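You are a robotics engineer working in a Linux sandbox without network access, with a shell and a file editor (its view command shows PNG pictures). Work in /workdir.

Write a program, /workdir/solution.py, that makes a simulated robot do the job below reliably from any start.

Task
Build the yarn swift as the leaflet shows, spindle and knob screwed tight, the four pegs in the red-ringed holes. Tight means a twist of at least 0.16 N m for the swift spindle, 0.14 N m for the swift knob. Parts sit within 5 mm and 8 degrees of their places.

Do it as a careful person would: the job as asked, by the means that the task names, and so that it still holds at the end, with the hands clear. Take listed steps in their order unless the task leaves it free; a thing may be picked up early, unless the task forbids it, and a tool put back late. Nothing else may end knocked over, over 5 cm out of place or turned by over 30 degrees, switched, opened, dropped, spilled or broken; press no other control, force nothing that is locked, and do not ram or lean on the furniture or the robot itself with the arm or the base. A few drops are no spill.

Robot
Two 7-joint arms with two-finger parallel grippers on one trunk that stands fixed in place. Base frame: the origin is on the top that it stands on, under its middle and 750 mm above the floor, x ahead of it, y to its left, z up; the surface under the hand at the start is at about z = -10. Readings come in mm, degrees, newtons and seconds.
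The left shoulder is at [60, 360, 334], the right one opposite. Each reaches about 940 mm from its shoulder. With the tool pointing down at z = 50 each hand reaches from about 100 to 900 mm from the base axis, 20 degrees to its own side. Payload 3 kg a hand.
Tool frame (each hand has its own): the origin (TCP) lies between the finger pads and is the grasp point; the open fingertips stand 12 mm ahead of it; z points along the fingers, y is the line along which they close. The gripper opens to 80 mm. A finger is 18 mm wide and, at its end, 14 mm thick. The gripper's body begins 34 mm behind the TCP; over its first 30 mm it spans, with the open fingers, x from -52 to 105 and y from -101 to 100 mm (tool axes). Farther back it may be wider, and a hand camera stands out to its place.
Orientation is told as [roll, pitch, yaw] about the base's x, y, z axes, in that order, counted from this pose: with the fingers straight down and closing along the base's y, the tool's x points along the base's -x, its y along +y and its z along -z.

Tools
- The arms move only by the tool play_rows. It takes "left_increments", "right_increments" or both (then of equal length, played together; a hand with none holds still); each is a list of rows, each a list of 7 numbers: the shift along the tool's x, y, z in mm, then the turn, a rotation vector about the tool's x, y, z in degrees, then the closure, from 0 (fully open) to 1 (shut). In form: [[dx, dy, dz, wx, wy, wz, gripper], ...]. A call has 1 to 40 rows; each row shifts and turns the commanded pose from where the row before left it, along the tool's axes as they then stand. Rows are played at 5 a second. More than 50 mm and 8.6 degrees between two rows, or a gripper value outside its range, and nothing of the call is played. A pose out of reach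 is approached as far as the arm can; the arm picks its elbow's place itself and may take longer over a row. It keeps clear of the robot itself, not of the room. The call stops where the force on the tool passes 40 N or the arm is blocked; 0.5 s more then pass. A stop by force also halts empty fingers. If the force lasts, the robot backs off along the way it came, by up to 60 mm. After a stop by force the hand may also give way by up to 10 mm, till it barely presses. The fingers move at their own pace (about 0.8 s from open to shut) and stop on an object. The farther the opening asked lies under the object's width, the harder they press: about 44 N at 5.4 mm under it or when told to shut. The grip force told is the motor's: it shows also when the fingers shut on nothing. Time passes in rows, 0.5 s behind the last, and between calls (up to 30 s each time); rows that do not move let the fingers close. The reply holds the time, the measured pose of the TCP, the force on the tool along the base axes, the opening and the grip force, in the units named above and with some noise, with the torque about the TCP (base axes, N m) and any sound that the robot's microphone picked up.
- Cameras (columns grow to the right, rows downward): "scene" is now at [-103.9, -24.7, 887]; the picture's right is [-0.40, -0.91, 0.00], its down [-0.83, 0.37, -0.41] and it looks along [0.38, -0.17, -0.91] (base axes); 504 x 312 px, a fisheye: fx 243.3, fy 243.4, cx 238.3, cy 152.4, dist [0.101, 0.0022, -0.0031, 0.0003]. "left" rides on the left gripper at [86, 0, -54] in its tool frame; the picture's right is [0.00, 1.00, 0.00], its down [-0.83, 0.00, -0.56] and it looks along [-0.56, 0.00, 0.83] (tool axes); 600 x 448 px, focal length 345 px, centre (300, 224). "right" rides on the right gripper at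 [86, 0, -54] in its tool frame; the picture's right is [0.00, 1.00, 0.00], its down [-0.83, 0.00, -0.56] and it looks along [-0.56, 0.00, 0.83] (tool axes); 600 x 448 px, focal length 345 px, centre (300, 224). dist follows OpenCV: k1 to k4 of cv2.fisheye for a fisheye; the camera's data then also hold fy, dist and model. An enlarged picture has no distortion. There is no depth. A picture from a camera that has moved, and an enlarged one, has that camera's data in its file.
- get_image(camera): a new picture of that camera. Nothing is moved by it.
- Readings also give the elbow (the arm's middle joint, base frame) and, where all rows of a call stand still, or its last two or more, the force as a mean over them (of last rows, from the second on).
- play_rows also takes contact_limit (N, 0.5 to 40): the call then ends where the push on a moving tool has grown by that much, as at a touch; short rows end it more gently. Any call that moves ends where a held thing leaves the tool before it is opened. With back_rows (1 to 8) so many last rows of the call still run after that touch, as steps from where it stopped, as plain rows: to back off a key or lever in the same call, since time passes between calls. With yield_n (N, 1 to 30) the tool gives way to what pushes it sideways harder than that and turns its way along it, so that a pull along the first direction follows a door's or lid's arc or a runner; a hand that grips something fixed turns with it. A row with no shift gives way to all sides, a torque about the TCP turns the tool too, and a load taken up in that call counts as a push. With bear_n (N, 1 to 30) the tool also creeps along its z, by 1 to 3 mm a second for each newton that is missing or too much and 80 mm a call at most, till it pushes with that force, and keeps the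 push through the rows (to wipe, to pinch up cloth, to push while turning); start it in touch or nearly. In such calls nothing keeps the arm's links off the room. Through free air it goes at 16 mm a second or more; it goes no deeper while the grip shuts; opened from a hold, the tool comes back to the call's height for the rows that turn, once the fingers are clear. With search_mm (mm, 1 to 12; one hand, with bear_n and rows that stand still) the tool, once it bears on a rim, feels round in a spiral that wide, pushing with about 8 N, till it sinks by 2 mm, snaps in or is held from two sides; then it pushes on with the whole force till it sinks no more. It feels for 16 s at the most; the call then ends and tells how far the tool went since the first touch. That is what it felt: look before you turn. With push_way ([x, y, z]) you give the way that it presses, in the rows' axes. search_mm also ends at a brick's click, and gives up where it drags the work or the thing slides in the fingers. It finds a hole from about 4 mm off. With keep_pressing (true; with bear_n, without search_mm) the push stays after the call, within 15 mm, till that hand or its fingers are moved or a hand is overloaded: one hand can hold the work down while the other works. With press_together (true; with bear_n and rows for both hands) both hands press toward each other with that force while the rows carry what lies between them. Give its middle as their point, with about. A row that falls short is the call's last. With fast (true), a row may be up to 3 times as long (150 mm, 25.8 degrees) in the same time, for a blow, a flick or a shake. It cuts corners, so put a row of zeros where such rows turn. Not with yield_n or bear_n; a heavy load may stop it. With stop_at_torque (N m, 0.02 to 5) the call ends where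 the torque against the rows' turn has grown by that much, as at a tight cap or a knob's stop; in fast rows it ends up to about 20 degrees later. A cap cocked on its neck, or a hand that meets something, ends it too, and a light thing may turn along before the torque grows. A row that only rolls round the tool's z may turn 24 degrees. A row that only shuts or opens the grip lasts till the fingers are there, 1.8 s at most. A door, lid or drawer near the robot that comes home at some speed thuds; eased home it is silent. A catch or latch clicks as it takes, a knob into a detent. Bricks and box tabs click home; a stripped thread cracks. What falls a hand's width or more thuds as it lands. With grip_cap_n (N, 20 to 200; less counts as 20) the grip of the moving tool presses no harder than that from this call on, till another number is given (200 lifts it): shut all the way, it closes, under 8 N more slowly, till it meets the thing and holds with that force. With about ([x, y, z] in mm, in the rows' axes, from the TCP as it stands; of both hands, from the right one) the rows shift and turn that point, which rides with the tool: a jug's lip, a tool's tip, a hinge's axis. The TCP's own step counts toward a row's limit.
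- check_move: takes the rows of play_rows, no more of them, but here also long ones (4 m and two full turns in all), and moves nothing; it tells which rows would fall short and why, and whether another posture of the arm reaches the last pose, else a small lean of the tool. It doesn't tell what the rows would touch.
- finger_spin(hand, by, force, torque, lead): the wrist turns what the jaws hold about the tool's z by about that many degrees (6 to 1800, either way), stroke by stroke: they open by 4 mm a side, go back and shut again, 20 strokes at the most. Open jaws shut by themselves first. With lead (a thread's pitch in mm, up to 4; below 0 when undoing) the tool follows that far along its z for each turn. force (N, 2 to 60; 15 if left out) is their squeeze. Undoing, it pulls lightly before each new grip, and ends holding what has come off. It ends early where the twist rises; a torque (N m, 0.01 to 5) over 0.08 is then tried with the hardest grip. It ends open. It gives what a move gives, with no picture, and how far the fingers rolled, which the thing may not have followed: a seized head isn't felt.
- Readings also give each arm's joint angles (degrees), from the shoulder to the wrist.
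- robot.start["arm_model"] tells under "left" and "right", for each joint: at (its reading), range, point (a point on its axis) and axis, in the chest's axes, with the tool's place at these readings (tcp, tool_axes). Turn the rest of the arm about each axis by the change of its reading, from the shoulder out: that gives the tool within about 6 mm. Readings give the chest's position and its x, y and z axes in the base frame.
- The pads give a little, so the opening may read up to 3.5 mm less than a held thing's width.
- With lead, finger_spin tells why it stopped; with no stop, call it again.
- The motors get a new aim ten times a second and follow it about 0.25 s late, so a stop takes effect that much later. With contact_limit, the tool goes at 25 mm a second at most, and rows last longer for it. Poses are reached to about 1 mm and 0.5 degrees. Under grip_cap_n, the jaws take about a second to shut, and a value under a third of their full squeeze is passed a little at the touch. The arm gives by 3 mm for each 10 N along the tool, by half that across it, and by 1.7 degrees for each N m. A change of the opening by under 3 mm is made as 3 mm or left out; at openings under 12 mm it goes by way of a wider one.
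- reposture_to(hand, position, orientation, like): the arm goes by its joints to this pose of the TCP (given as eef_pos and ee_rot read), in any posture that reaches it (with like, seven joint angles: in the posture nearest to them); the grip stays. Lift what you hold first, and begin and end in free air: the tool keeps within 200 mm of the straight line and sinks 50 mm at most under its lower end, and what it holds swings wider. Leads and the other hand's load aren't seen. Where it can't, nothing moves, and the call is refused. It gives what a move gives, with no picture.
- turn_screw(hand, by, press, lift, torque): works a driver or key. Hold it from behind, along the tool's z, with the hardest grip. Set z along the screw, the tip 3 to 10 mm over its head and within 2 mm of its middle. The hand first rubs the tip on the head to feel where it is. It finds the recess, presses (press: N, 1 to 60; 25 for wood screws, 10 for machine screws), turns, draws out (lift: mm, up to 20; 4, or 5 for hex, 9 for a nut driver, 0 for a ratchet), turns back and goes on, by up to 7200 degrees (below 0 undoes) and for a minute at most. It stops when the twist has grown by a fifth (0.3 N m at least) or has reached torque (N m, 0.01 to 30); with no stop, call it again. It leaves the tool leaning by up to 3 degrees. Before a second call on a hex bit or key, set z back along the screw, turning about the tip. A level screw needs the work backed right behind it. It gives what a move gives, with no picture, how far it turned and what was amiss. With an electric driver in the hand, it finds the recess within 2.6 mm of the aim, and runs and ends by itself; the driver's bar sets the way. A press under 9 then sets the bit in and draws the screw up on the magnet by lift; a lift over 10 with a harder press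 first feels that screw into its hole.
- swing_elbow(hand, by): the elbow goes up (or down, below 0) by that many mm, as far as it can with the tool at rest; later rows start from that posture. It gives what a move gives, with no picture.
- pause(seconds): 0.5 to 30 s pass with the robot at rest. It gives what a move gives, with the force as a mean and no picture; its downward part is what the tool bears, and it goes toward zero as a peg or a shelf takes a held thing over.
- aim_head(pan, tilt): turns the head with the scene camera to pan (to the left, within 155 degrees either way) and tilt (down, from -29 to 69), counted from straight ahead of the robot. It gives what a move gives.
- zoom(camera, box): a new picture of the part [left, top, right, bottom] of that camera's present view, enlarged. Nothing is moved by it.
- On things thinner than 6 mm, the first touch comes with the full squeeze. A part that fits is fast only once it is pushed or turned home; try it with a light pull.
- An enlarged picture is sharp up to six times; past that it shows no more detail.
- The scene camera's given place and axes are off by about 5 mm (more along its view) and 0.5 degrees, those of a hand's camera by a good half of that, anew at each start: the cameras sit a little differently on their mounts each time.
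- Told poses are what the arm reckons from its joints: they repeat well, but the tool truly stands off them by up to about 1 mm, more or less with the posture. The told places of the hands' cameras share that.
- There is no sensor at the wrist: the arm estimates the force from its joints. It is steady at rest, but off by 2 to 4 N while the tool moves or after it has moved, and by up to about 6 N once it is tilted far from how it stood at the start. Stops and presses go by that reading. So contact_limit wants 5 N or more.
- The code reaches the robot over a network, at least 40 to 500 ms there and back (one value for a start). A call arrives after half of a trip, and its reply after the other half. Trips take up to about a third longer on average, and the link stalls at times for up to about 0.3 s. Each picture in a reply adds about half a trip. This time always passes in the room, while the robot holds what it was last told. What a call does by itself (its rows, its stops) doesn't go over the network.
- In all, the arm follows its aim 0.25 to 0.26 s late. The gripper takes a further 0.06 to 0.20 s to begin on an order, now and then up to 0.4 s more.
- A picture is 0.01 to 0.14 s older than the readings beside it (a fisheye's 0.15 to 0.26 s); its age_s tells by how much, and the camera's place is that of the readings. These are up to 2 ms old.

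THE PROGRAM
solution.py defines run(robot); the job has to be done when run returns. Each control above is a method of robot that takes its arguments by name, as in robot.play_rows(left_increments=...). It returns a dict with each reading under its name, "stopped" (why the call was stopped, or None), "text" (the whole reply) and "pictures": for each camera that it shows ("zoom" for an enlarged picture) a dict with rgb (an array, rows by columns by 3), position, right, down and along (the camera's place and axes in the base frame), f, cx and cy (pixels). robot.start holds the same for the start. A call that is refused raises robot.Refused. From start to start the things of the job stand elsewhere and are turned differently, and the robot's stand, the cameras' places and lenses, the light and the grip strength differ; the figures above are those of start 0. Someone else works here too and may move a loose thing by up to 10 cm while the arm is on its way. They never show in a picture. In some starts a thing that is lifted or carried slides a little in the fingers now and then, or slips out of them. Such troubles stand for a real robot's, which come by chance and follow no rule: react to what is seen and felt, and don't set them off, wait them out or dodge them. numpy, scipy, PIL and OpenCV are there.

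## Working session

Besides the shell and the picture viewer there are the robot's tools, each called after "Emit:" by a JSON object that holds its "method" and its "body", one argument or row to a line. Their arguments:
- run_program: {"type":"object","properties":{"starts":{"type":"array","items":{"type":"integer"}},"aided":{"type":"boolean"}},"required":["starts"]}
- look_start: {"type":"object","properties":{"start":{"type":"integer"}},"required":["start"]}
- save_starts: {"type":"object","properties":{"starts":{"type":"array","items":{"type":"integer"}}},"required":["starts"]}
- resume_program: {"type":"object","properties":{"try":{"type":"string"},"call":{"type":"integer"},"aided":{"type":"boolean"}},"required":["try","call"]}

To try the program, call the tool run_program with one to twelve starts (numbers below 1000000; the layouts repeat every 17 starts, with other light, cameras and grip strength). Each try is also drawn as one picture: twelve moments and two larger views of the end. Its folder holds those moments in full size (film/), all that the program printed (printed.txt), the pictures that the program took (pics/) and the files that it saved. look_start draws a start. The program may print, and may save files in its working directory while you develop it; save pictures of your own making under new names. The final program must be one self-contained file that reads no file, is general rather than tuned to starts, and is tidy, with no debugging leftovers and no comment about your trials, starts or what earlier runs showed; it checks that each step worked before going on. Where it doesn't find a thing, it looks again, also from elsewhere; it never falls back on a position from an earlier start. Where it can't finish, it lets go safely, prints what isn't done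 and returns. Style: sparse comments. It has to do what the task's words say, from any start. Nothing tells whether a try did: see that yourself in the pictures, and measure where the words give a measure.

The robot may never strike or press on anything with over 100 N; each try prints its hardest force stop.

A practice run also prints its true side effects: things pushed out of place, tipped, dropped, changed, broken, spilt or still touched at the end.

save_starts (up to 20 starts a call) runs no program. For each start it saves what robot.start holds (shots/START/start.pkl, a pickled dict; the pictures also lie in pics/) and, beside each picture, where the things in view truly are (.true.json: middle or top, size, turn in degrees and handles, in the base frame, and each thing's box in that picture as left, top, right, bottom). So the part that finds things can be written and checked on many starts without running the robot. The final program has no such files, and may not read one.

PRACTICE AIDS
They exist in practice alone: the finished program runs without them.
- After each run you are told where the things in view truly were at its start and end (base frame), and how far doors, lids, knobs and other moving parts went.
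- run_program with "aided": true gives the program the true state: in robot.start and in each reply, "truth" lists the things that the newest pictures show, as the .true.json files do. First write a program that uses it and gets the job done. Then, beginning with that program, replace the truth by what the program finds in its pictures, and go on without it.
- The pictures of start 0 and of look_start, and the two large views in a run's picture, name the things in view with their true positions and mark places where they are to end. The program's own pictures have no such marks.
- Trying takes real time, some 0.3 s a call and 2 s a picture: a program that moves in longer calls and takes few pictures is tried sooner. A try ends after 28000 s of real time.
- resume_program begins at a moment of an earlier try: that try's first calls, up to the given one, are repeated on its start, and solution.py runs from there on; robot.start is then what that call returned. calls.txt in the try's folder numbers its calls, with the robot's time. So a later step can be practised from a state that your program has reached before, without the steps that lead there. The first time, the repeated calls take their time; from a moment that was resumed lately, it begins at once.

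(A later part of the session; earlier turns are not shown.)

View /tmp/s.png

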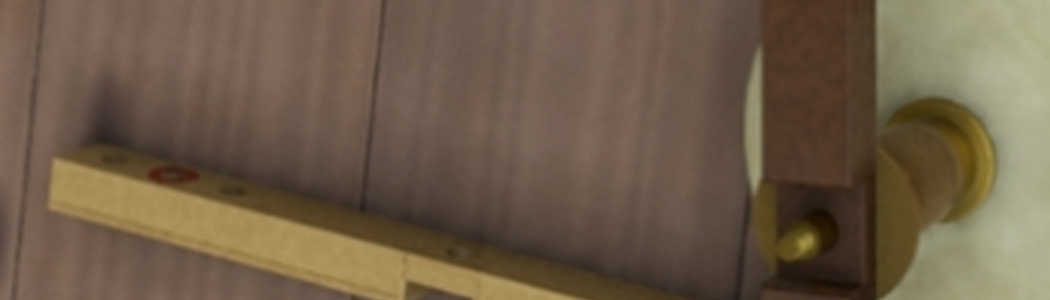

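```bash
cd /workdir; wc -l src/*; cat src/p1_geometry.py src/p2_shapes.py
```

```text
  112 src/p1_geometry.py
  190 src/p2_shapes.py
  229 src/p3_vision.py
  151 src/p4_kinematics.py
  304 src/p5_arm.py
  259 src/p6_cell.py
  221 src/p7_handling.py
  327 src/p8_job.py
 1793 total
"""Builds the yarn swift: spindle, washer, dark arm, pale arm, knob and four pegs.

Things are found by matching the edges of their shapes in the pictures. Each move is planned
against a model of the arms and the things, and each step is checked by sight or touch.
Lengths are in mm, angles in degrees, poses are 4 x 4 matrices in the base frame.
"""
import itertools
from collections import namedtuple
from contextlib import suppress

import cv2
import numpy as np
from numpy.linalg import inv, norm
from scipy.sparse.csgraph import dijkstra
from scipy.spatial import cKDTree
from scipy.spatial.transform import Rotation

X, Y, Z = np.eye(3)
DOWN = np.diag([-1., 1., -1., 1.])


class Setback(Exception):
    """A step did not work out and may be tried again."""


# ---------------------------------------------------------------- geometry

def unit(v):
    return v / np.maximum(norm(v, axis=-1, keepdims=True), 1e-9)


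def dot(a, b):
    return (a * b).sum(-1)


def shift(*p):
    T = np.eye(4)
    T[:3, 3] = np.ravel(p)
    return T


def spin(axis, angle=1.):
    T = np.eye(4)
    T[:3, :3] = Rotation.from_rotvec(np.multiply(axis, angle), degrees=True).as_matrix()
    return T


def frame(origin, z, x):
    T = shift(origin)
    z = unit(np.array(z, float))
    x = unit(x - z * dot(z, np.array(x)))
    T[:3, :3] = np.stack([x, np.cross(z, x), z], 1)
    return T


def carry(T, points):
    return np.asarray(points) @ np.swapaxes(T[..., :3, :3], -1, -2) + (
        T[..., None, :3, 3] if T.ndim > 2 else T[:3, 3])


def carry_edges(T, edges):
    return np.hstack([carry(T, edges[:, :3]), edges[:, 3:] @ T[:3, :3].T])


def rotvec(T):
    return Rotation.from_matrix(T[..., :3, :3]).as_rotvec(degrees=True)


def heading(v):
    return np.degrees(np.arctan2(v[1], v[0]))


def lean(T):
    return np.degrees(np.arccos(np.clip(T[2, 2], -1, 1)))


def cheapest(options, default=(np.inf, None, None)):
    return min(options, key=lambda option: option[0], default=default)


def near(A, B, distance, angle):
    return norm(A[:3, 3] - B[:3, 3]) < distance and norm(rotvec(inv(A) @ B)) < angle


def between(A, B, step, angle=8.):
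    """Poses on the straight way from A to B, both included."""
    turn, way = rotvec(inv(A) @ B), B[:3, 3] - A[:3, 3]
    count = int(np.ceil(max(norm(way) / step, norm(turn) / angle, 1)))
    return [shift(way * t) @ A @ spin(turn, t) for t in np.linspace(0, 1, count + 1)]


def solid_distance(points, solids):
    """Distance to the nearest solid; a solid is (pose, half sizes, radius added in its plan)."""
    if not solids:
        return np.full(points.shape[:-1], 1e3)
    poses, half, radius = (np.array(part, np.float32) for part in zip(*solids))
    flat = points.reshape(-1, 3).astype(np.float32)
    local = np.swapaxes(poses[:, :3, :3], 1, 2) @ (flat.T - poses[:, :3, 3:])
    x, y, z = np.swapaxes(abs(local) - half[..., None], 0, 1)

    def corner(a, b):
        return np.sqrt(np.maximum(a, 0) ** 2 + np.maximum(b, 0) ** 2) + np.minimum(np.maximum(a, b), 0)
    return corner(corner(x, y) - radius[:, None], z).min(0).reshape(points.shape[:-1])


def drum(radius, low, high, x=0., y=0.):
    return shift(x, y, (low + high) / 2), np.array([0, 0, (high - low) / 2]), radius


def brick(low, high, radius=0.):
    return shift(np.add(low, high) / 2), np.subtract(high, low) / 2, radius


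# ---------------------------------------------------------------- shapes, at the kit's nominal size

def circle(radius, height, step, x=0.):
    a = np.linspace(0, 2 * np.pi, max(12, int(2 * np.pi * radius / step)), endpoint=False)
    cos, sin = np.cos(a), np.sin(a)
    return np.stack([x + radius * cos, radius * sin, height + 0 * a, -sin, cos, 0 * a], 1)


def stroke(a, b, step):
    a, way = np.array(a, float), np.subtract(b, a)
    count = max(1, int(round(norm(way) / step)))
    t = (np.arange(count)[:, None] + .5) / count
    return np.hstack([a + t * way, np.tile(unit(way), (count, 1))])


class Shape:
    """Gives its edges as rows of a point and a direction."""

    def edges(self, eye, step):
        edges = np.vstack(self.outline(eye, step))
        rays = edges[:, None, :3] + unit(eye - edges[:, None, :3]) * np.geomspace(.6, 130, 30)[:, None]
        return edges[~self.holds(*np.moveaxis(rays, -1, 0)).any(1)]


class Turned(Shape):
    """A turned part. Its profile lists radius, height and whether a line shows there."""

    def __init__(self, profile, solids, rings=()):
        self.r, self.h, self.line = np.array([(0, profile[0][1], 0), *profile, (0, profile[-1][1], 0)]).T
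        self.solids, self.rings = solids, rings

    def holds(self, x, y, z):
        return np.hypot(x, y) < np.interp(z, self.h + 1e-4 * np.arange(len(self.h)), self.r) - .25

    def outline(self, eye, step):
        r, h, dr, dh = self.r, self.h, np.diff(self.r), np.diff(self.h)
        parts = [circle(*ring, step) for ring in self.rings]
        for i in range(1, len(r) - 1):
            ring = circle(r[i], h[i], step)
            reach = ring[:, :2] @ eye[:2] / r[i] - r[i]
            below, above = (dh[k] * reach > dr[k] * (eye[2] - h[i]) for k in (i - 1, i))
            parts.append(ring[(below != above) | (below & (self.line[i] > 0))])
            if dh[i] > 0:
                cos = (r[i] + dr[i] / dh[i] * (eye[2] - h[i])) / max(norm(eye[:2]), 1e-6)
                for a in np.arctan2(eye[1], eye[0]) + np.arccos(cos) * np.array([-1, 1]) if abs(cos) < 1 else ():
                    parts.append(stroke(*[(r[k] * np.cos(a), r[k] * np.sin(a), h[k]) for k in (i, i + 1)], step))
        return parts


class Bar(Shape):
    """An arm of the swift, along x, with its notch up or down."""
    HOLES, RINGED, THICK = (110, 140, 170), 140, 22.
    solids = [brick((-190, -15, 0), (190, 15, 22))]

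    def __init__(self, notch_up):
        self.notch_up = notch_up

    def holds(self, x, y, z):
        notch = (abs(x) < 16) & ((z > 10.7) if self.notch_up else (z < 11.3))
        return (abs(x) < 189.7) & (abs(y) < 14.7) & (z > .3) & (z < 21.7) & ~notch

    def outline(self, eye, step):
        back, face = (0, 22) if self.notch_up else (22, 0)
        parts = [circle(6.5, z, step / 2) for z in (11, back)]
        for s in (-1, 1):
            parts += [circle(5.5, z, step / 2, s * x) for x in self.HOLES for z in (0, 22)]
            parts += [circle(10.5, 22, step / 2, s * self.RINGED), stroke((-190, s * 15, back), (190, s * 15, back), step * 3),
                      stroke((-15, s * 15, 11), (15, s * 15, 11), step), stroke((s * 17, -15, face), (s * 17, 15, face), step)]
            parts += [stroke((s * 190, -15, z), (s * 190, 15, z), step) for z in (0, 22)]
            for y in (-15, 15):
                parts += [stroke((s * 17, y, face), (s * 190, y, face), step * 3),
                          stroke((s * 15.2, y, 11), (s * 16, y, face), step), stroke((s * 190, y, 0), (s * 190, y, 22), step)]
        return parts


class Tent(Shape):
    """The leaflet: its front edge lies along x and it leans back toward y."""
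    solids = [(shift(0, 79, 131) @ spin(X, 60), np.array([218, 160, 12]), 0.), brick((-218, 142, 0), (218, 200, 262))]

    def holds(self, x, y, z):
        return z < -1

    def outline(self, eye, step):
        corners = [(-213, 0, 2), (213, 0, 2), (213, 151, 268), (-213, 151, 268)]
        facing = dot(unit(eye), [0, -.87, .49]) > .55
        return [stroke(corners[i - 1], corners[i], step) for i in range(4)] if facing else [np.zeros((0, 6))]


TOP = np.array([465., 745., 0.])
PEG_TOP = [(9, 16, 1), (9, 21, 0), (6.5, 29, 0), (6.5, 99.8, 0), (9.3, 108.1, 0), (6, 116, 1)]
PEG_SOLIDS = [drum(9, 16, 24), drum(6.5, 0, 116), drum(9.3, 104, 114)]
STANDS = {'washer on block': [drum(32, -24, -16), drum(14, -24, 0), drum(6, 0, 8)], 'peg in block': [drum(38, -5, 16)]}
SHAPES = {
    'foot': Turned([(83, 0, 0), (84.9, 1.7, 0), (84.8, 31, 0), (81.8, 36, 0), (60.6, 49.7, 0), (21.8, 52.3, 1),
                    (21.8, 55.7, 1), (4.9, 56, 0), (4.9, 67, 0), (4.2, 67.7, 0), (3.9, 69.8, 1)],
                   [drum(85, 0, 38), drum(70, 0, 48), drum(22, 0, 55), drum(5, 0, 70)]),
    'spindle': Turned([(16, 0, 1), (16, 16, 1), (18, 24.8, 0), (18, 60, 0), (13.1, 68.2, 0), (18, 78, 0),
                       (18, 85.2, 1), (5.9, 85.3, 0), (5.9, 113.2, 1), (4, 113.4, 0), (4, 123.5, 0), (3.3, 125, 1)],
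                      [drum(18, 0, 85), drum(6, 0, 125)]),
    'washer': Turned([(28, 0, 1), (28, 4, 1)], [drum(28, 0, 4)], rings=[(6.5, 4)]),
    'washer on block': Turned([(31.3, -24, 0), (32, -23.2, 0), (32, -16.6, 0), (31, -16, 0), (14, -16, 0), (14, 0, 0),
                               (28, 0, 1), (28, 4, 1)], [drum(28, 0, 4)] + STANDS['washer on block'], rings=[(6.5, 4)]),
    'knob': Turned([(11, 0, 1), (11, 13, 0), (15.9, 17.1, 0), (15.9, 28.7, 0), (14.3, 31.7, 0), (6, 36, 0)],
                   [drum(11, 0, 36), drum(16, 15, 33)]),
    'peg': Turned([(3.5, 0, 0), (5, 2.5, 0), (5, 16, 0)] + PEG_TOP, PEG_SOLIDS),
    'peg in block': Turned(PEG_TOP, PEG_SOLIDS + STANDS['peg in block']),
    'ring': Turned([(10.5, 21.9, 0), (10.5, 22, 1)], [], rings=[(5.6, 22)]),
    'dark arm': Bar(notch_up=True),
    'pale arm': Bar(notch_up=False),
    'leaflet': Tent(),
}


def lying(radius, middle):
    return shift(0, 0, radius) @ spin(Y, 90) @ shift(0, 0, -middle)


# The ways in which a thing can rest on the table, the usual one first:
# its shape, its pose, the step of the turns to try, and the slack of the search.
RESTS = {
    'foot': [('foot', np.eye(4), 360, 5.)],
    'washer': [('washer on block', shift(0, 0, 24), 360, 2.), ('washer', np.eye(4), 360, 2.)],
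    'knob': [('knob', np.eye(4), 360, 2.), ('knob', lying(16, 20), 20, 2.)],
    'spindle': [('spindle', lying(18, 55), 7.5, 3.), ('spindle', np.eye(4), 360, 2.)],
    'peg': [('peg in block', shift(0, 0, 5), 360, 1.6), ('peg', lying(9.2, 58), 6, 2.5)],
    'leaflet': [('leaflet', np.eye(4), 5, 12.)],
}
for _kind in ('dark arm', 'pale arm'):
    RESTS[_kind] = [(_kind, shift(-Bar.RINGED, 0, 0), 2, 3.), (_kind, shift(0, 11, 15) @ spin(X, 90), 180, 5.),
                    (_kind, shift(0, 0, 22) @ spin(X, 180), 360, 5.)]


def scaled(T, scale):
    return shift(T[:3, 3] * (scale - 1)) @ T


def place_solids(T, solids, scale=1.):
    return [(T @ scaled(P, scale), half * scale, r * scale) for P, half, r in solids]


class Thing:
    def __init__(self, kind, form, pose, scale, score=0.):
        self.kind, self.form, self.pose, self.scale, self.score = kind, form, pose, scale, score
        self.paleness = 0.

    def moved(self, move, score=0.):
        growth = norm(move[:3, 0])
        return Thing(self.kind, self.form, move @ self.pose / [growth, growth, growth, 1], self.scale * growth, score)

    @property
    def shape(self):
        return SHAPES[self.form]

    @property
    def is_bar(self):
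        return isinstance(self.shape, Bar)

    @property
    def spot(self):
        return self.pose[:3, 3]

    @property
    def spine(self):
        return carry(self.pose, self.balls()[:, :3])

    @property
    def middle(self):
        return self.spine.mean(0)

    def at(self, *point):
        return carry(self.pose, np.multiply(point, self.scale))

    def solids(self):
        return place_solids(self.pose, self.shape.solids, self.scale)

    def edges(self, eye, step, move=np.eye(4)):
        T = move @ self.pose * [self.scale, self.scale, self.scale, 1]
        return carry_edges(T, self.shape.edges(carry(inv(T), eye), step))

    def balls(self):
        """Balls that cover it, in its own frame."""
        if isinstance(self.shape, Turned):
            radius, low, high = self.shape.r.max(), self.shape.h[0], self.shape.h[-1]
            end = min(radius, high - low) / 2
            balls = [(0, 0, z, radius) for z in np.linspace(low + end, high - end, 6)]
        else:
            balls = [(x, 0, 11, 19) for x in np.linspace(-178, 178, 15)]
        return np.column_stack([np.multiply(balls, self.scale), np.full(len(balls), 25)])
```

```bash
cd /workdir; cat src/p3_vision.py src/p4_kinematics.py
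```

```text
# ---------------------------------------------------------------- seeing

class View:
    """One undistorted picture with its camera, and the solids that may hide things in it."""

    def __init__(self, picture, correction=np.eye(4), blockers=()):
        self.pose = correction @ frame(picture['position'], picture['along'], np.array(picture['right']))
        self.f, self.middle = picture['f'], np.array([picture['cx'], picture['cy']]) - .5
        mix = np.array([[.33, .33, .33], [.8, -.8, 0], [.3, .3, -.6]], np.float32)
        colours = picture['rgb'].astype(np.float32) @ mix.T
        self.colours = colours / (np.median(colours[..., 0]) / 2 + 55)
        self.size = np.array(colours.shape[1::-1])
        self.blockers, self.fields = list(blockers), {}

    @property
    def eye(self):
        return self.pose[:3, 3]

    def pixels(self, points, pose=None):
        p = carry(inv(self.pose if pose is None else pose), points)
        return self.middle + self.f * p[..., :2] / np.maximum(p[..., 2:], 1)

    def frames(self, points, margin=3):
        uv = self.pixels(points)
        return ((uv > margin) & (uv < self.size - 1 - margin)).all(-1)

    def pixel_size(self, point):
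        return max(dot(point - self.eye, self.pose[:3, 2]), 40) / self.f

    def normals(self, edges):
        along = self.pixels(edges[:, :3] + .1 * edges[:, 3:]) - self.pixels(edges[:, :3])
        return unit(along[:, ::-1] * [1, -1])

    def sample(self, pixels, sigma):
        """The blurred colours at an array of pixels."""
        flat = pixels.reshape(-1, 2)
        low = np.clip(flat.min(0) - 3 * sigma - 1, 0, self.size - 2).astype(int)
        high = np.clip(flat.max(0) + 3 * sigma + 2, low + 2, self.size).astype(int)
        patch = cv2.GaussianBlur(self.colours[low[1]:high[1], low[0]:high[0]], (0, 0), sigma)
        grid = np.float32(pixels - low).reshape(-1, *pixels.shape[-2:])
        return cv2.remap(patch, grid, None, cv2.INTER_LINEAR, borderMode=cv2.BORDER_REPLICATE).reshape(*pixels.shape[:-1], 3)

    def field(self, spread):
        """The direction of the edges round each pixel, as a vector of twice their angle."""
        spread = 2 ** (round(2 * np.log2(spread)) / 2)
        if spread not in self.fields:
            sigma, uu, vv, uv = max(.7, spread / 3), 0, 0, 0
            for channel in cv2.split(self.colours):
                smooth = cv2.GaussianBlur(channel, (0, 0), sigma)
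                du, dv = (cv2.Sobel(smooth, -1, *way, scale=sigma / 8) for way in ((1, 0), (0, 1)))
                uu, vv, uv = uu + du * du, vv + dv * dv, uv + du * dv
            field = np.dstack([uu - vv, 2 * uv]) / (uu + vv + .02 ** 2 + 3 * np.median(uu + vv))[..., None]
            self.fields = dict([*self.fields.items()][-2:])
            self.fields[spread] = cv2.GaussianBlur(field, (0, 0), spread)
        return self.fields[spread]

    def hides(self, points, solids):
        way, hidden = unit(self.eye - points), np.zeros(len(points), bool)
        far, t = .8 * norm(self.eye - points, axis=1), np.full(len(points), 1.5)
        for _ in range(24):
            room = solid_distance(points + way * np.minimum(t, far)[:, None], solids)
            hidden |= room < -.3
            t += np.maximum(room, 1.5 + .02 * t)
        return hidden

    def expected_edges(self, thing, solids, move=np.eye(4)):
        edges = thing.edges(self.eye, np.clip(7 * self.pixel_size(thing.spot), 1, 4), move)
        edges = edges[self.frames(edges[:, :3])]
        return edges[~self.hides(edges[:, :3], self.blockers + solids)] if len(edges) else edges

    def colour(self, points):
        """Median brightness, redness and yellowness at those of the points that are in the picture."""
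        points = points[self.frames(points)]
        return np.median(self.sample(self.pixels(points), 1), axis=0) if len(points) else np.zeros(3)

    def nearest_edges(self, edges, reach):
        """For each expected edge point: how far aside a real edge runs, and how clear that is."""
        step = max(1., reach / 6)
        offsets = np.arange(-int(reach / step) - 2, int(reach / step) + 3) * step
        normal = self.normals(edges)[:, None]
        spots = self.pixels(edges[:, :3])[:, None] + normal * offsets[:, None]
        along = 1.5 * step * normal[..., ::-1] * [1, -1]
        left, middle, right = self.sample(np.stack([spots - along, spots, spots + along]), .7 * step)
        strip = (left + middle + right) / 3
        slope = norm(strip[:, 2:] - strip[:, :-2], axis=-1) / 2
        before, peak, after = slope[:, :-2], slope[:, 1:-1], slope[:, 2:]
        sharp = (peak >= before) & (peak > after) & (peak > norm(right - left, axis=-1)[:, 2:-2] / 2)
        aside = offsets[2:-2] + step * (after - before) / np.maximum(2 * (2 * peak - before - after), 1e-6)
        best = np.arange(len(edges)), (sharp * np.sqrt(peak) * np.exp(-(offsets[2:-2] / reach) ** 2)).argmax(1)
        clear = (sharp * peak ** 2 / (peak ** 2 + .018 ** 2))[best]
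        return np.where(clear > 0, aside[best], 0), clear


def ring_and_wood(view, holes, scale):
    """The colours just round some holes and a little farther out."""
    return [view.colour(np.vstack([hole + circle(radius * scale, 0, 3)[:, :3] for hole in holes])) for radius in (8.2, 13)]


def redness(view, hole, scale):
    ring, wood = ring_and_wood(view, [hole], scale)
    return (ring[1] - ring[2]) / (ring[0] + .2) - (wood[1] - wood[2]) / (wood[0] + .2)


def paleness(view, bar):
    ring, wood = ring_and_wood(view, [bar.at(x, 0, Bar.THICK) for x in (-Bar.RINGED, Bar.RINGED)], bar.scale)
    return (wood[0] + .05) / (ring[0] + .05)


def nudge(pivot, x):
    """A small move (shift, rotation vector and perhaps growth) given in the frame `pivot`."""
    return pivot @ shift(x[:3]) @ spin(x[3:6]) @ np.diag([1 + sum(x[6:])] * 3 + [1]) @ inv(pivot)


def solve(observe, spread, reach):
    """Finds the numbers x, expected at 0 +- spread, that lay the model's edges on the pictures' edges.

    observe(x) lists (view, edges, project), where project(x) gives those edges' pixels.
    Returns x and the share of the expected edges that was seen.
    """
    spread = np.array(spread, float)
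    free, x = np.flatnonzero(spread), np.zeros(len(spread))
    for window in reach * np.array([1, .7, .45, .25, .1, 0]):
        terms = []
        for view, edges, project in observe(x):
            if len(edges) < 6:
                continue
            size = view.pixel_size(edges[:, :3].mean(0))
            pixels = max(window / size, 2.5, .6 / size)
            aside, clear = view.nearest_edges(edges, pixels)
            normal, here = view.normals(edges), project(x)
            J = np.stack([dot(project(x + .001 * np.eye(len(x))[i]) - here, normal) / .001 for i in free], 1)
            terms.append(np.column_stack([aside, clear, np.full(len(edges), pixels / 3.5),
                                          np.full(len(edges), min(1, 40 / len(edges))), J]))
        if not terms:
            return x, 0.
        terms = np.vstack(terms)
        (aside, clear, noise, share), J = terms.T[:4], terms[:, 4:]
        miss = aside / 2
        for _ in range(5):
            weight = share * clear / (noise ** 2 + miss ** 2)
            step = np.linalg.solve((J.T * weight) @ J + np.diag(spread[free] ** -2),
                                   (J.T * weight) @ aside - x[free] / spread[free] ** 2)
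            miss = aside - J @ step
        x[free] += step
    return x, float((clear * np.exp(-(miss / noise / 1.6) ** 2)).sum() / (len(miss) + 6))


def fit(view, things, spread, reach, pivot, solids=(), starts=(np.eye(4),)):
    """The move that lays the things on their picture, and its score.

    spread is the doubt in their shift and turn about `pivot`, after one of the starting moves; solids may hide them.
    """
    def attempt(start):
        def observe(x):
            move = start @ nudge(pivot, x)
            edges = np.vstack([view.expected_edges(thing, [*solids] + place_solids(
                move, [solid for other in things if other is not thing for solid in other.solids()]), move) for thing in things])
            yield view, edges, lambda y: view.pixels(carry(start @ nudge(pivot, y) @ inv(move), edges[:, :3]))

        x, score = solve(observe, spread, reach)
        return start @ nudge(pivot, x), score

    return max(map(attempt, starts), key=lambda result: result[1])


def search(view, thing, turns, spots, slack, count, axis=Z):
    """The most promising moves of a thing, from the origin to one of the spots and by one of the turns."""
    best, which = np.full(len(spots), -1.), np.zeros(len(spots))
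    tiles = np.unique(np.floor(spots[:, :2] / (.2 * view.eye[2] + 15 * slack)), axis=0, return_inverse=True)[1].ravel()
    for members in (np.flatnonzero(tiles == i) for i in np.unique(tiles)):
        middle = spots[members].mean(0)
        moves = np.float32((spots[members] - middle) @ view.pose[:3, :3])
        field = view.field(slack / view.pixel_size(middle + thing.spot))
        for turn in turns:
            edges = thing.edges(view.eye, 2.5 * slack, shift(middle) @ spin(axis, turn))
            edges = edges[::max(1, len(edges) // 50)]
            if not len(edges):
                continue
            p = np.float32(carry(inv(view.pose), edges[:, :3]))
            zoom = np.float32(view.f) / np.maximum(p[:, 2] + moves[:, 2:], 1)
            u, v = ((p[:, i] + moves[:, i:i + 1]) * zoom + np.float32(view.middle[i]) for i in (0, 1))
            nu, nv = view.normals(edges).T
            wanted = np.float32(np.stack([nu * nu - nv * nv, 2 * nu * nv], 1)).ravel()
            score = cv2.remap(field, u, v, cv2.INTER_LINEAR).reshape(len(members), -1) @ wanted / len(edges)
            better = score > best[members]
            best[members[better]], which[members[better]] = score[better], turn
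    return peaks(best, which, spots, 5 * slack, count, axis)


def peaks(scores, turns, spots, apart, count, axis=Z):
    found = []
    while len(found) < count and len(scores) and scores.max() > .03:
        i = scores.argmax()
        found.append(shift(spots[i]) @ spin(axis, turns[i]))
        scores[norm(spots - spots[i], axis=1) < apart] = -1
    return found


def search_plan(view, marking, rectangles, height, pitch, count):
    """The poses in which weighted rectangles best match what `marking` marks in a plan of the table."""
    grid, turns, matches = np.mgrid[-500:1300:pitch, -1300:1300:pitch, :1][..., 0].T + height * Z, np.arange(-90, 90, 1.5), []
    plan = np.float32(marking(view.sample(view.pixels(grid), pitch / 2.5), grid))
    for turn in turns:
        kernel = np.zeros((201, 201), np.float32)
        for x, y, weight in rectangles:
            corners = carry(spin(Z, turn), [(x, y, 0), (-x, y, 0), (-x, -y, 0), (x, -y, 0)])
            cv2.polylines(kernel, [np.int32(corners[:, :2] / pitch + 100.5)], True, weight)
        matches.append(cv2.filter2D(plan, -1, kernel / kernel[kernel > 0].sum(), borderType=cv2.BORDER_CONSTANT).ravel())
    return peaks(np.max(matches, 0), turns[np.argmax(matches, 0)], grid.reshape(-1, 3), 80, count)


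def find_top(view):
    """The pose of the table's top, told by the reddish band that runs round it."""
    def bands(plan, _):
        return np.minimum(5 * cv2.morphologyEx(plan[..., 1] / (plan[..., 0] + .3), cv2.MORPH_TOPHAT, np.ones((6, 6))), 1)
    rims = [(*(TOP[:2] - inset), weight) for inset, weight in ((14, 1), (54, -.7), (-26, -.3))]
    for top in search_plan(view, bands, rims, 0, 10, 1):
        return top
    raise Setback('the table was not found')


def find_streaks(view, height, scale, free):
    """The poses in which something of an arm's size stands out from the free part of the table."""
    def streaks(plan, grid):
        plan = np.uint8(np.clip(100 * plan + [0, 100, 100], 0, 255))
        return np.minimum(norm(np.float32(plan) - cv2.medianBlur(plan, 15), axis=-1) / 20, 1) * free(grid)
    length = 190 * scale
    return search_plan(view, streaks, [(length - 5, 2, 1), (length - 5, 8, 1), (length + 20, 30, -1)], height, 6, 3)

# ---------------------------------------------------------------- the robot's body

SIDES = {'left': 1, 'right': -1}
LOWEST = np.array([-164, -99, -164, 6, -164, -33, -209.])
HIGHEST = np.array([164, 99, 164, 174, 164, 179, 119.])
STROKE = {1: (100., -190.), -1: (-190., 100.)}
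REST = np.array([50., -45, 0, 95, 0, 130, -45])
UPPER_ARM, ELBOW, FOREARM, WRIST, HAND = 316., 82.5, 384., 88., 207.
FIXTURES = [drum(55, -20, 75), brick((-30, -32, 75), (80, 32, 135)), drum(70, 800, 1000, x=-135),
            (spin(Y, -12.5) @ shift(0, 0, 460), np.array([0, 0, 460]), 38)]
for _y in (-360, 360):
    FIXTURES += [brick((-100, _y - 95, -20), (150, _y + 95, 5)), drum(64, 0, 390, 60, _y),
                 brick((-25, _y - 5, 0), (60, _y + 5, 130), 70)]
# What each arm's own control keeps it out of: the two bases and the mast.
KEEP_OUT = {side: [brick((-25, 360 * side, 0), (60, 360 * side, 160), 102), drum(107.5, 0, 165, 60, -360 * side),
                   brick((-25, -360 * side, 0), (60, -360 * side, 160), 102),
                   (spin(Y, -12.5) @ shift(0, 0, 620), np.array([0, 0, 300]), 62)] for side in (1, -1)}
# A ball is a middle, a radius and the room wanted round it.
HAND_BALLS = np.array(
    [(0, y, z, 21, 25) for y in range(-81, 82, 27) for z in (-55, -78)]
    + [(-34, 0, -66, 21, 25), (48, 0, -66, 22, 25), (87, 0, -58, 27, 25)]
    + [(0, y, -125, 30, 25) for y in (-55, 55)] + [(0, 0, z, 48, 30) for z in (-130, -175, -225)], float)
LINK_BALLS = 10
ROLLING_BALLS = np.array([(87 * np.cos(a), 87 * np.sin(a), -62, 29, 35) for a in np.radians(range(0, 360, 24))])


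def finger_balls(gap):
    return np.array([(0, side * (gap / 2 + out), z, r, 10) for side in (-1, 1)
                     for out, z, r in ((7, 4, 8.5), (9, -10, 10.5), (13, -25, 13))])


def finger_solids(gap):
    return [brick((-x, side * (gap / 2 + out) - out, low), (x, side * (gap / 2 + out) + out, high))
            for side in (-1, 1) for x, out, low, high in ((9.5, 7.7, -6, 12.7), (10, 10, -18, -6), (11, 14, -45, -18))]


def pad_edges(gap):
    """The edges of the dark finger pads that the hand's camera sees, in the tool's frame."""
    lines = [((8.8, 2, 9.6), (8.8, 8, 9.6)), ((8.8, 9.36, -4), (8.8, 9.36, 8)), ((8.8, 2, -5.46), (8.8, 6, -5.46)),
             ((7, 8.17, -5.46), (-7, 8.17, -5.46)), ((-8.7, 1.5, -5.46), (-8.7, 6.5, -5.46))]
    return np.vstack([stroke(*(np.add(line, (0, gap / 2, 0)) * (1, side, 1)), .6) for line in lines for side in (-1, 1)])


def place_balls(T, balls):
    middles = carry(T, balls[:, :3])
    return np.concatenate([middles, np.broadcast_to(balls[:, 3:], middles.shape[:-1] + (2,))], -1)


def ball_solids(balls):
    return [drum(r, z - .8 * r, z + .8 * r, x, y) for x, y, z, r, _ in balls]


def ball_distance(balls, others):
    """Room between each ball's middle and the nearest of the other balls."""
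    return (norm(balls[..., :, None, :3] - others[..., None, :, :3], axis=-1) - others[..., None, :, 3]).min(-1)


def outward(point):
    """The level direction away from the nearer shoulder."""
    return unit(np.array([point[0] - 60, point[1] - np.copysign(360, point[1]), 0]))


def turned(v, axis, angle):
    a = np.radians(angle)[:, None]
    return v * np.cos(a) + np.cross(axis, v) * np.sin(a) + axis * dot(axis, v)[:, None] * (1 - np.cos(a))


def signed_angle(a, b, axis):
    return np.degrees(np.arctan2(dot(np.cross(a, b), axis), dot(a, b)))


class Linkage:
    """Kinematics of one arm, for many postures at once."""

    def __init__(self, side):
        self.shoulder = np.array([60., 360. * side, 334.])
        self.sense = np.array([-side, 1] * 3 + [-side], float)

    def chain(self, q):
        """A point on each joint's axis, the axes, and the tool's pose."""
        q = np.atleast_2d(q) * self.sense
        axes = [np.tile(Y, (len(q), 1)), np.tile(Z, (len(q), 1))]
        for angle in q.T:
            axes.append(turned(axes[-2], axes[-1], angle))
        _, a1, a2, a3, a4, a5, a6, z, y = axes
        shoulder = self.shoulder + 0 * a1
        elbow = shoulder + UPPER_ARM * a3 + ELBOW * np.cross(a4, a3)
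        wrist = elbow + FOREARM * a5 - ELBOW * np.cross(a4, a5)
        flange = wrist - WRIST * np.cross(a6, z)
        tool = np.tile(np.eye(4), (len(q), 1, 1))
        tool[:, :3] = np.stack([np.cross(y, z), y, z, flange + HAND * z], -1)
        return (np.stack([shoulder] * 3 + [elbow, wrist, wrist, flange], 1),
                np.stack([a1, a2, a3, a4, a5, a6, z], 1), tool)

    def balls(self, q):
        """Balls that cover the links, the shoulder's two first, and the tool's pose."""
        points, axes, tool = self.chain(q)
        joint, along, offset, radius = np.array([
            (0, 1, -65, 60), (0, 1, 65, 60), (0, 2, 220, 62), (3, 3, -45, 62), (3, 3, 45, 62),
            (4, 4, -290, 62), (4, 4, -210, 62), (4, 4, -130, 62), (4, 5, -50, 55), (4, 5, 50, 55)]).T
        middle = points[:, joint] + axes[:, along] * offset[:, None]
        return np.dstack([middle, radius + 0 * middle[..., 0], 40 + 0 * middle[..., 0]]), tool

    def postures(self, T, step=2.):
        """All postures that put the tool at T, stepping through the last joint."""
        q7 = np.tile(np.arange(LOWEST[6], HIGHEST[6], step) * self.sense[6], 2)
        branch = np.repeat([1, -1], len(q7) // 2)
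        x, y, z, p = T[:3].T
        cos, sin = np.cos(np.radians(q7))[:, None], np.sin(np.radians(q7))[:, None]
        x6, a6 = cos * x - sin * y, sin * x + cos * y
        span = p - HAND * z + WRIST * x6 - self.shoulder
        a, b = UPPER_ARM * FOREARM - ELBOW ** 2, (UPPER_ARM + FOREARM) * ELBOW
        with np.errstate(invalid='ignore'):
            stretch = (dot(span, span) - UPPER_ARM ** 2 - FOREARM ** 2) / 2 - ELBOW ** 2
            q4 = np.arctan2(b, a) + np.arccos(stretch / np.hypot(a, b))
            cos, sin = np.cos(q4)[:, None], np.sin(q4)[:, None]
            ahead = UPPER_ARM * cos + ELBOW * sin + FOREARM
            q6 = np.arctan2(-dot(span, x6), span @ z) + branch * np.arccos(
                ahead[:, 0] / np.hypot(dot(span, x6), span @ z))
        a5 = np.cos(q6)[:, None] * z - np.sin(q6)[:, None] * x6
        across = (span - ahead * a5) / (ELBOW * cos - UPPER_ARM * sin - ELBOW)
        a4, a3 = np.cross(a5, across), cos * a5 - sin * across
        found = []
        for way in (1, -1):
            q1 = np.arctan2(way * a3[:, 1], way * a3[:, 0])
            a2 = np.stack([-np.sin(q1), np.cos(q1), 0 * q1], 1)
            found.append(np.stack([
                np.degrees(q1), way * np.degrees(np.arccos(np.clip(a3[:, 2], -1, 1))),
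                signed_angle(a2, a4, a3), np.degrees(q4), signed_angle(a4, a6, a5),
                (np.degrees(q6) + 90) % 360 - 90, q7], 1))
        q = np.vstack(found) * self.sense
        return q[((q > LOWEST) & (q < HIGHEST)).all(1)]

    def follow(self, q, T):
        """The postures after a short move of the tool to T, and by how much they miss it."""
        for _ in range(3):
            points, axes, tool = self.chain(q)
            miss = np.hstack([(T[:3, 3] - tool[:, :3, 3]) / 300, np.radians(rotvec(T @ inv(tool)))])
            J = np.dstack([np.cross(axes, tool[:, None, :3, 3] - points) / 300, axes])
            step = J @ np.linalg.solve(np.swapaxes(J, 1, 2) @ J + 1e-4 * np.eye(6), miss[..., None])
            q = q + np.degrees(step[..., 0]) * self.sense
        return q, norm(miss, axis=1) * 300


def strain(q):
    """How awkward a posture is: elbow swung aside, or joints near their ends."""
    room = np.minimum(q - LOWEST, HIGHEST - q) - [6, 6, 6, 3, 6, 6, 6]
    cost = abs(q) @ [.02, 0, .15, 0, .1, 0, 0] + 12 * (np.clip(1 - room / [25, 15, 25, 8, 25, 20, 25], 0, 1) ** 2).sum(-1)
    return cost + .15 * np.maximum(abs(q[..., 0]) - 100, 0) + np.where(room.min(-1) < 0, np.inf, 0)
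```

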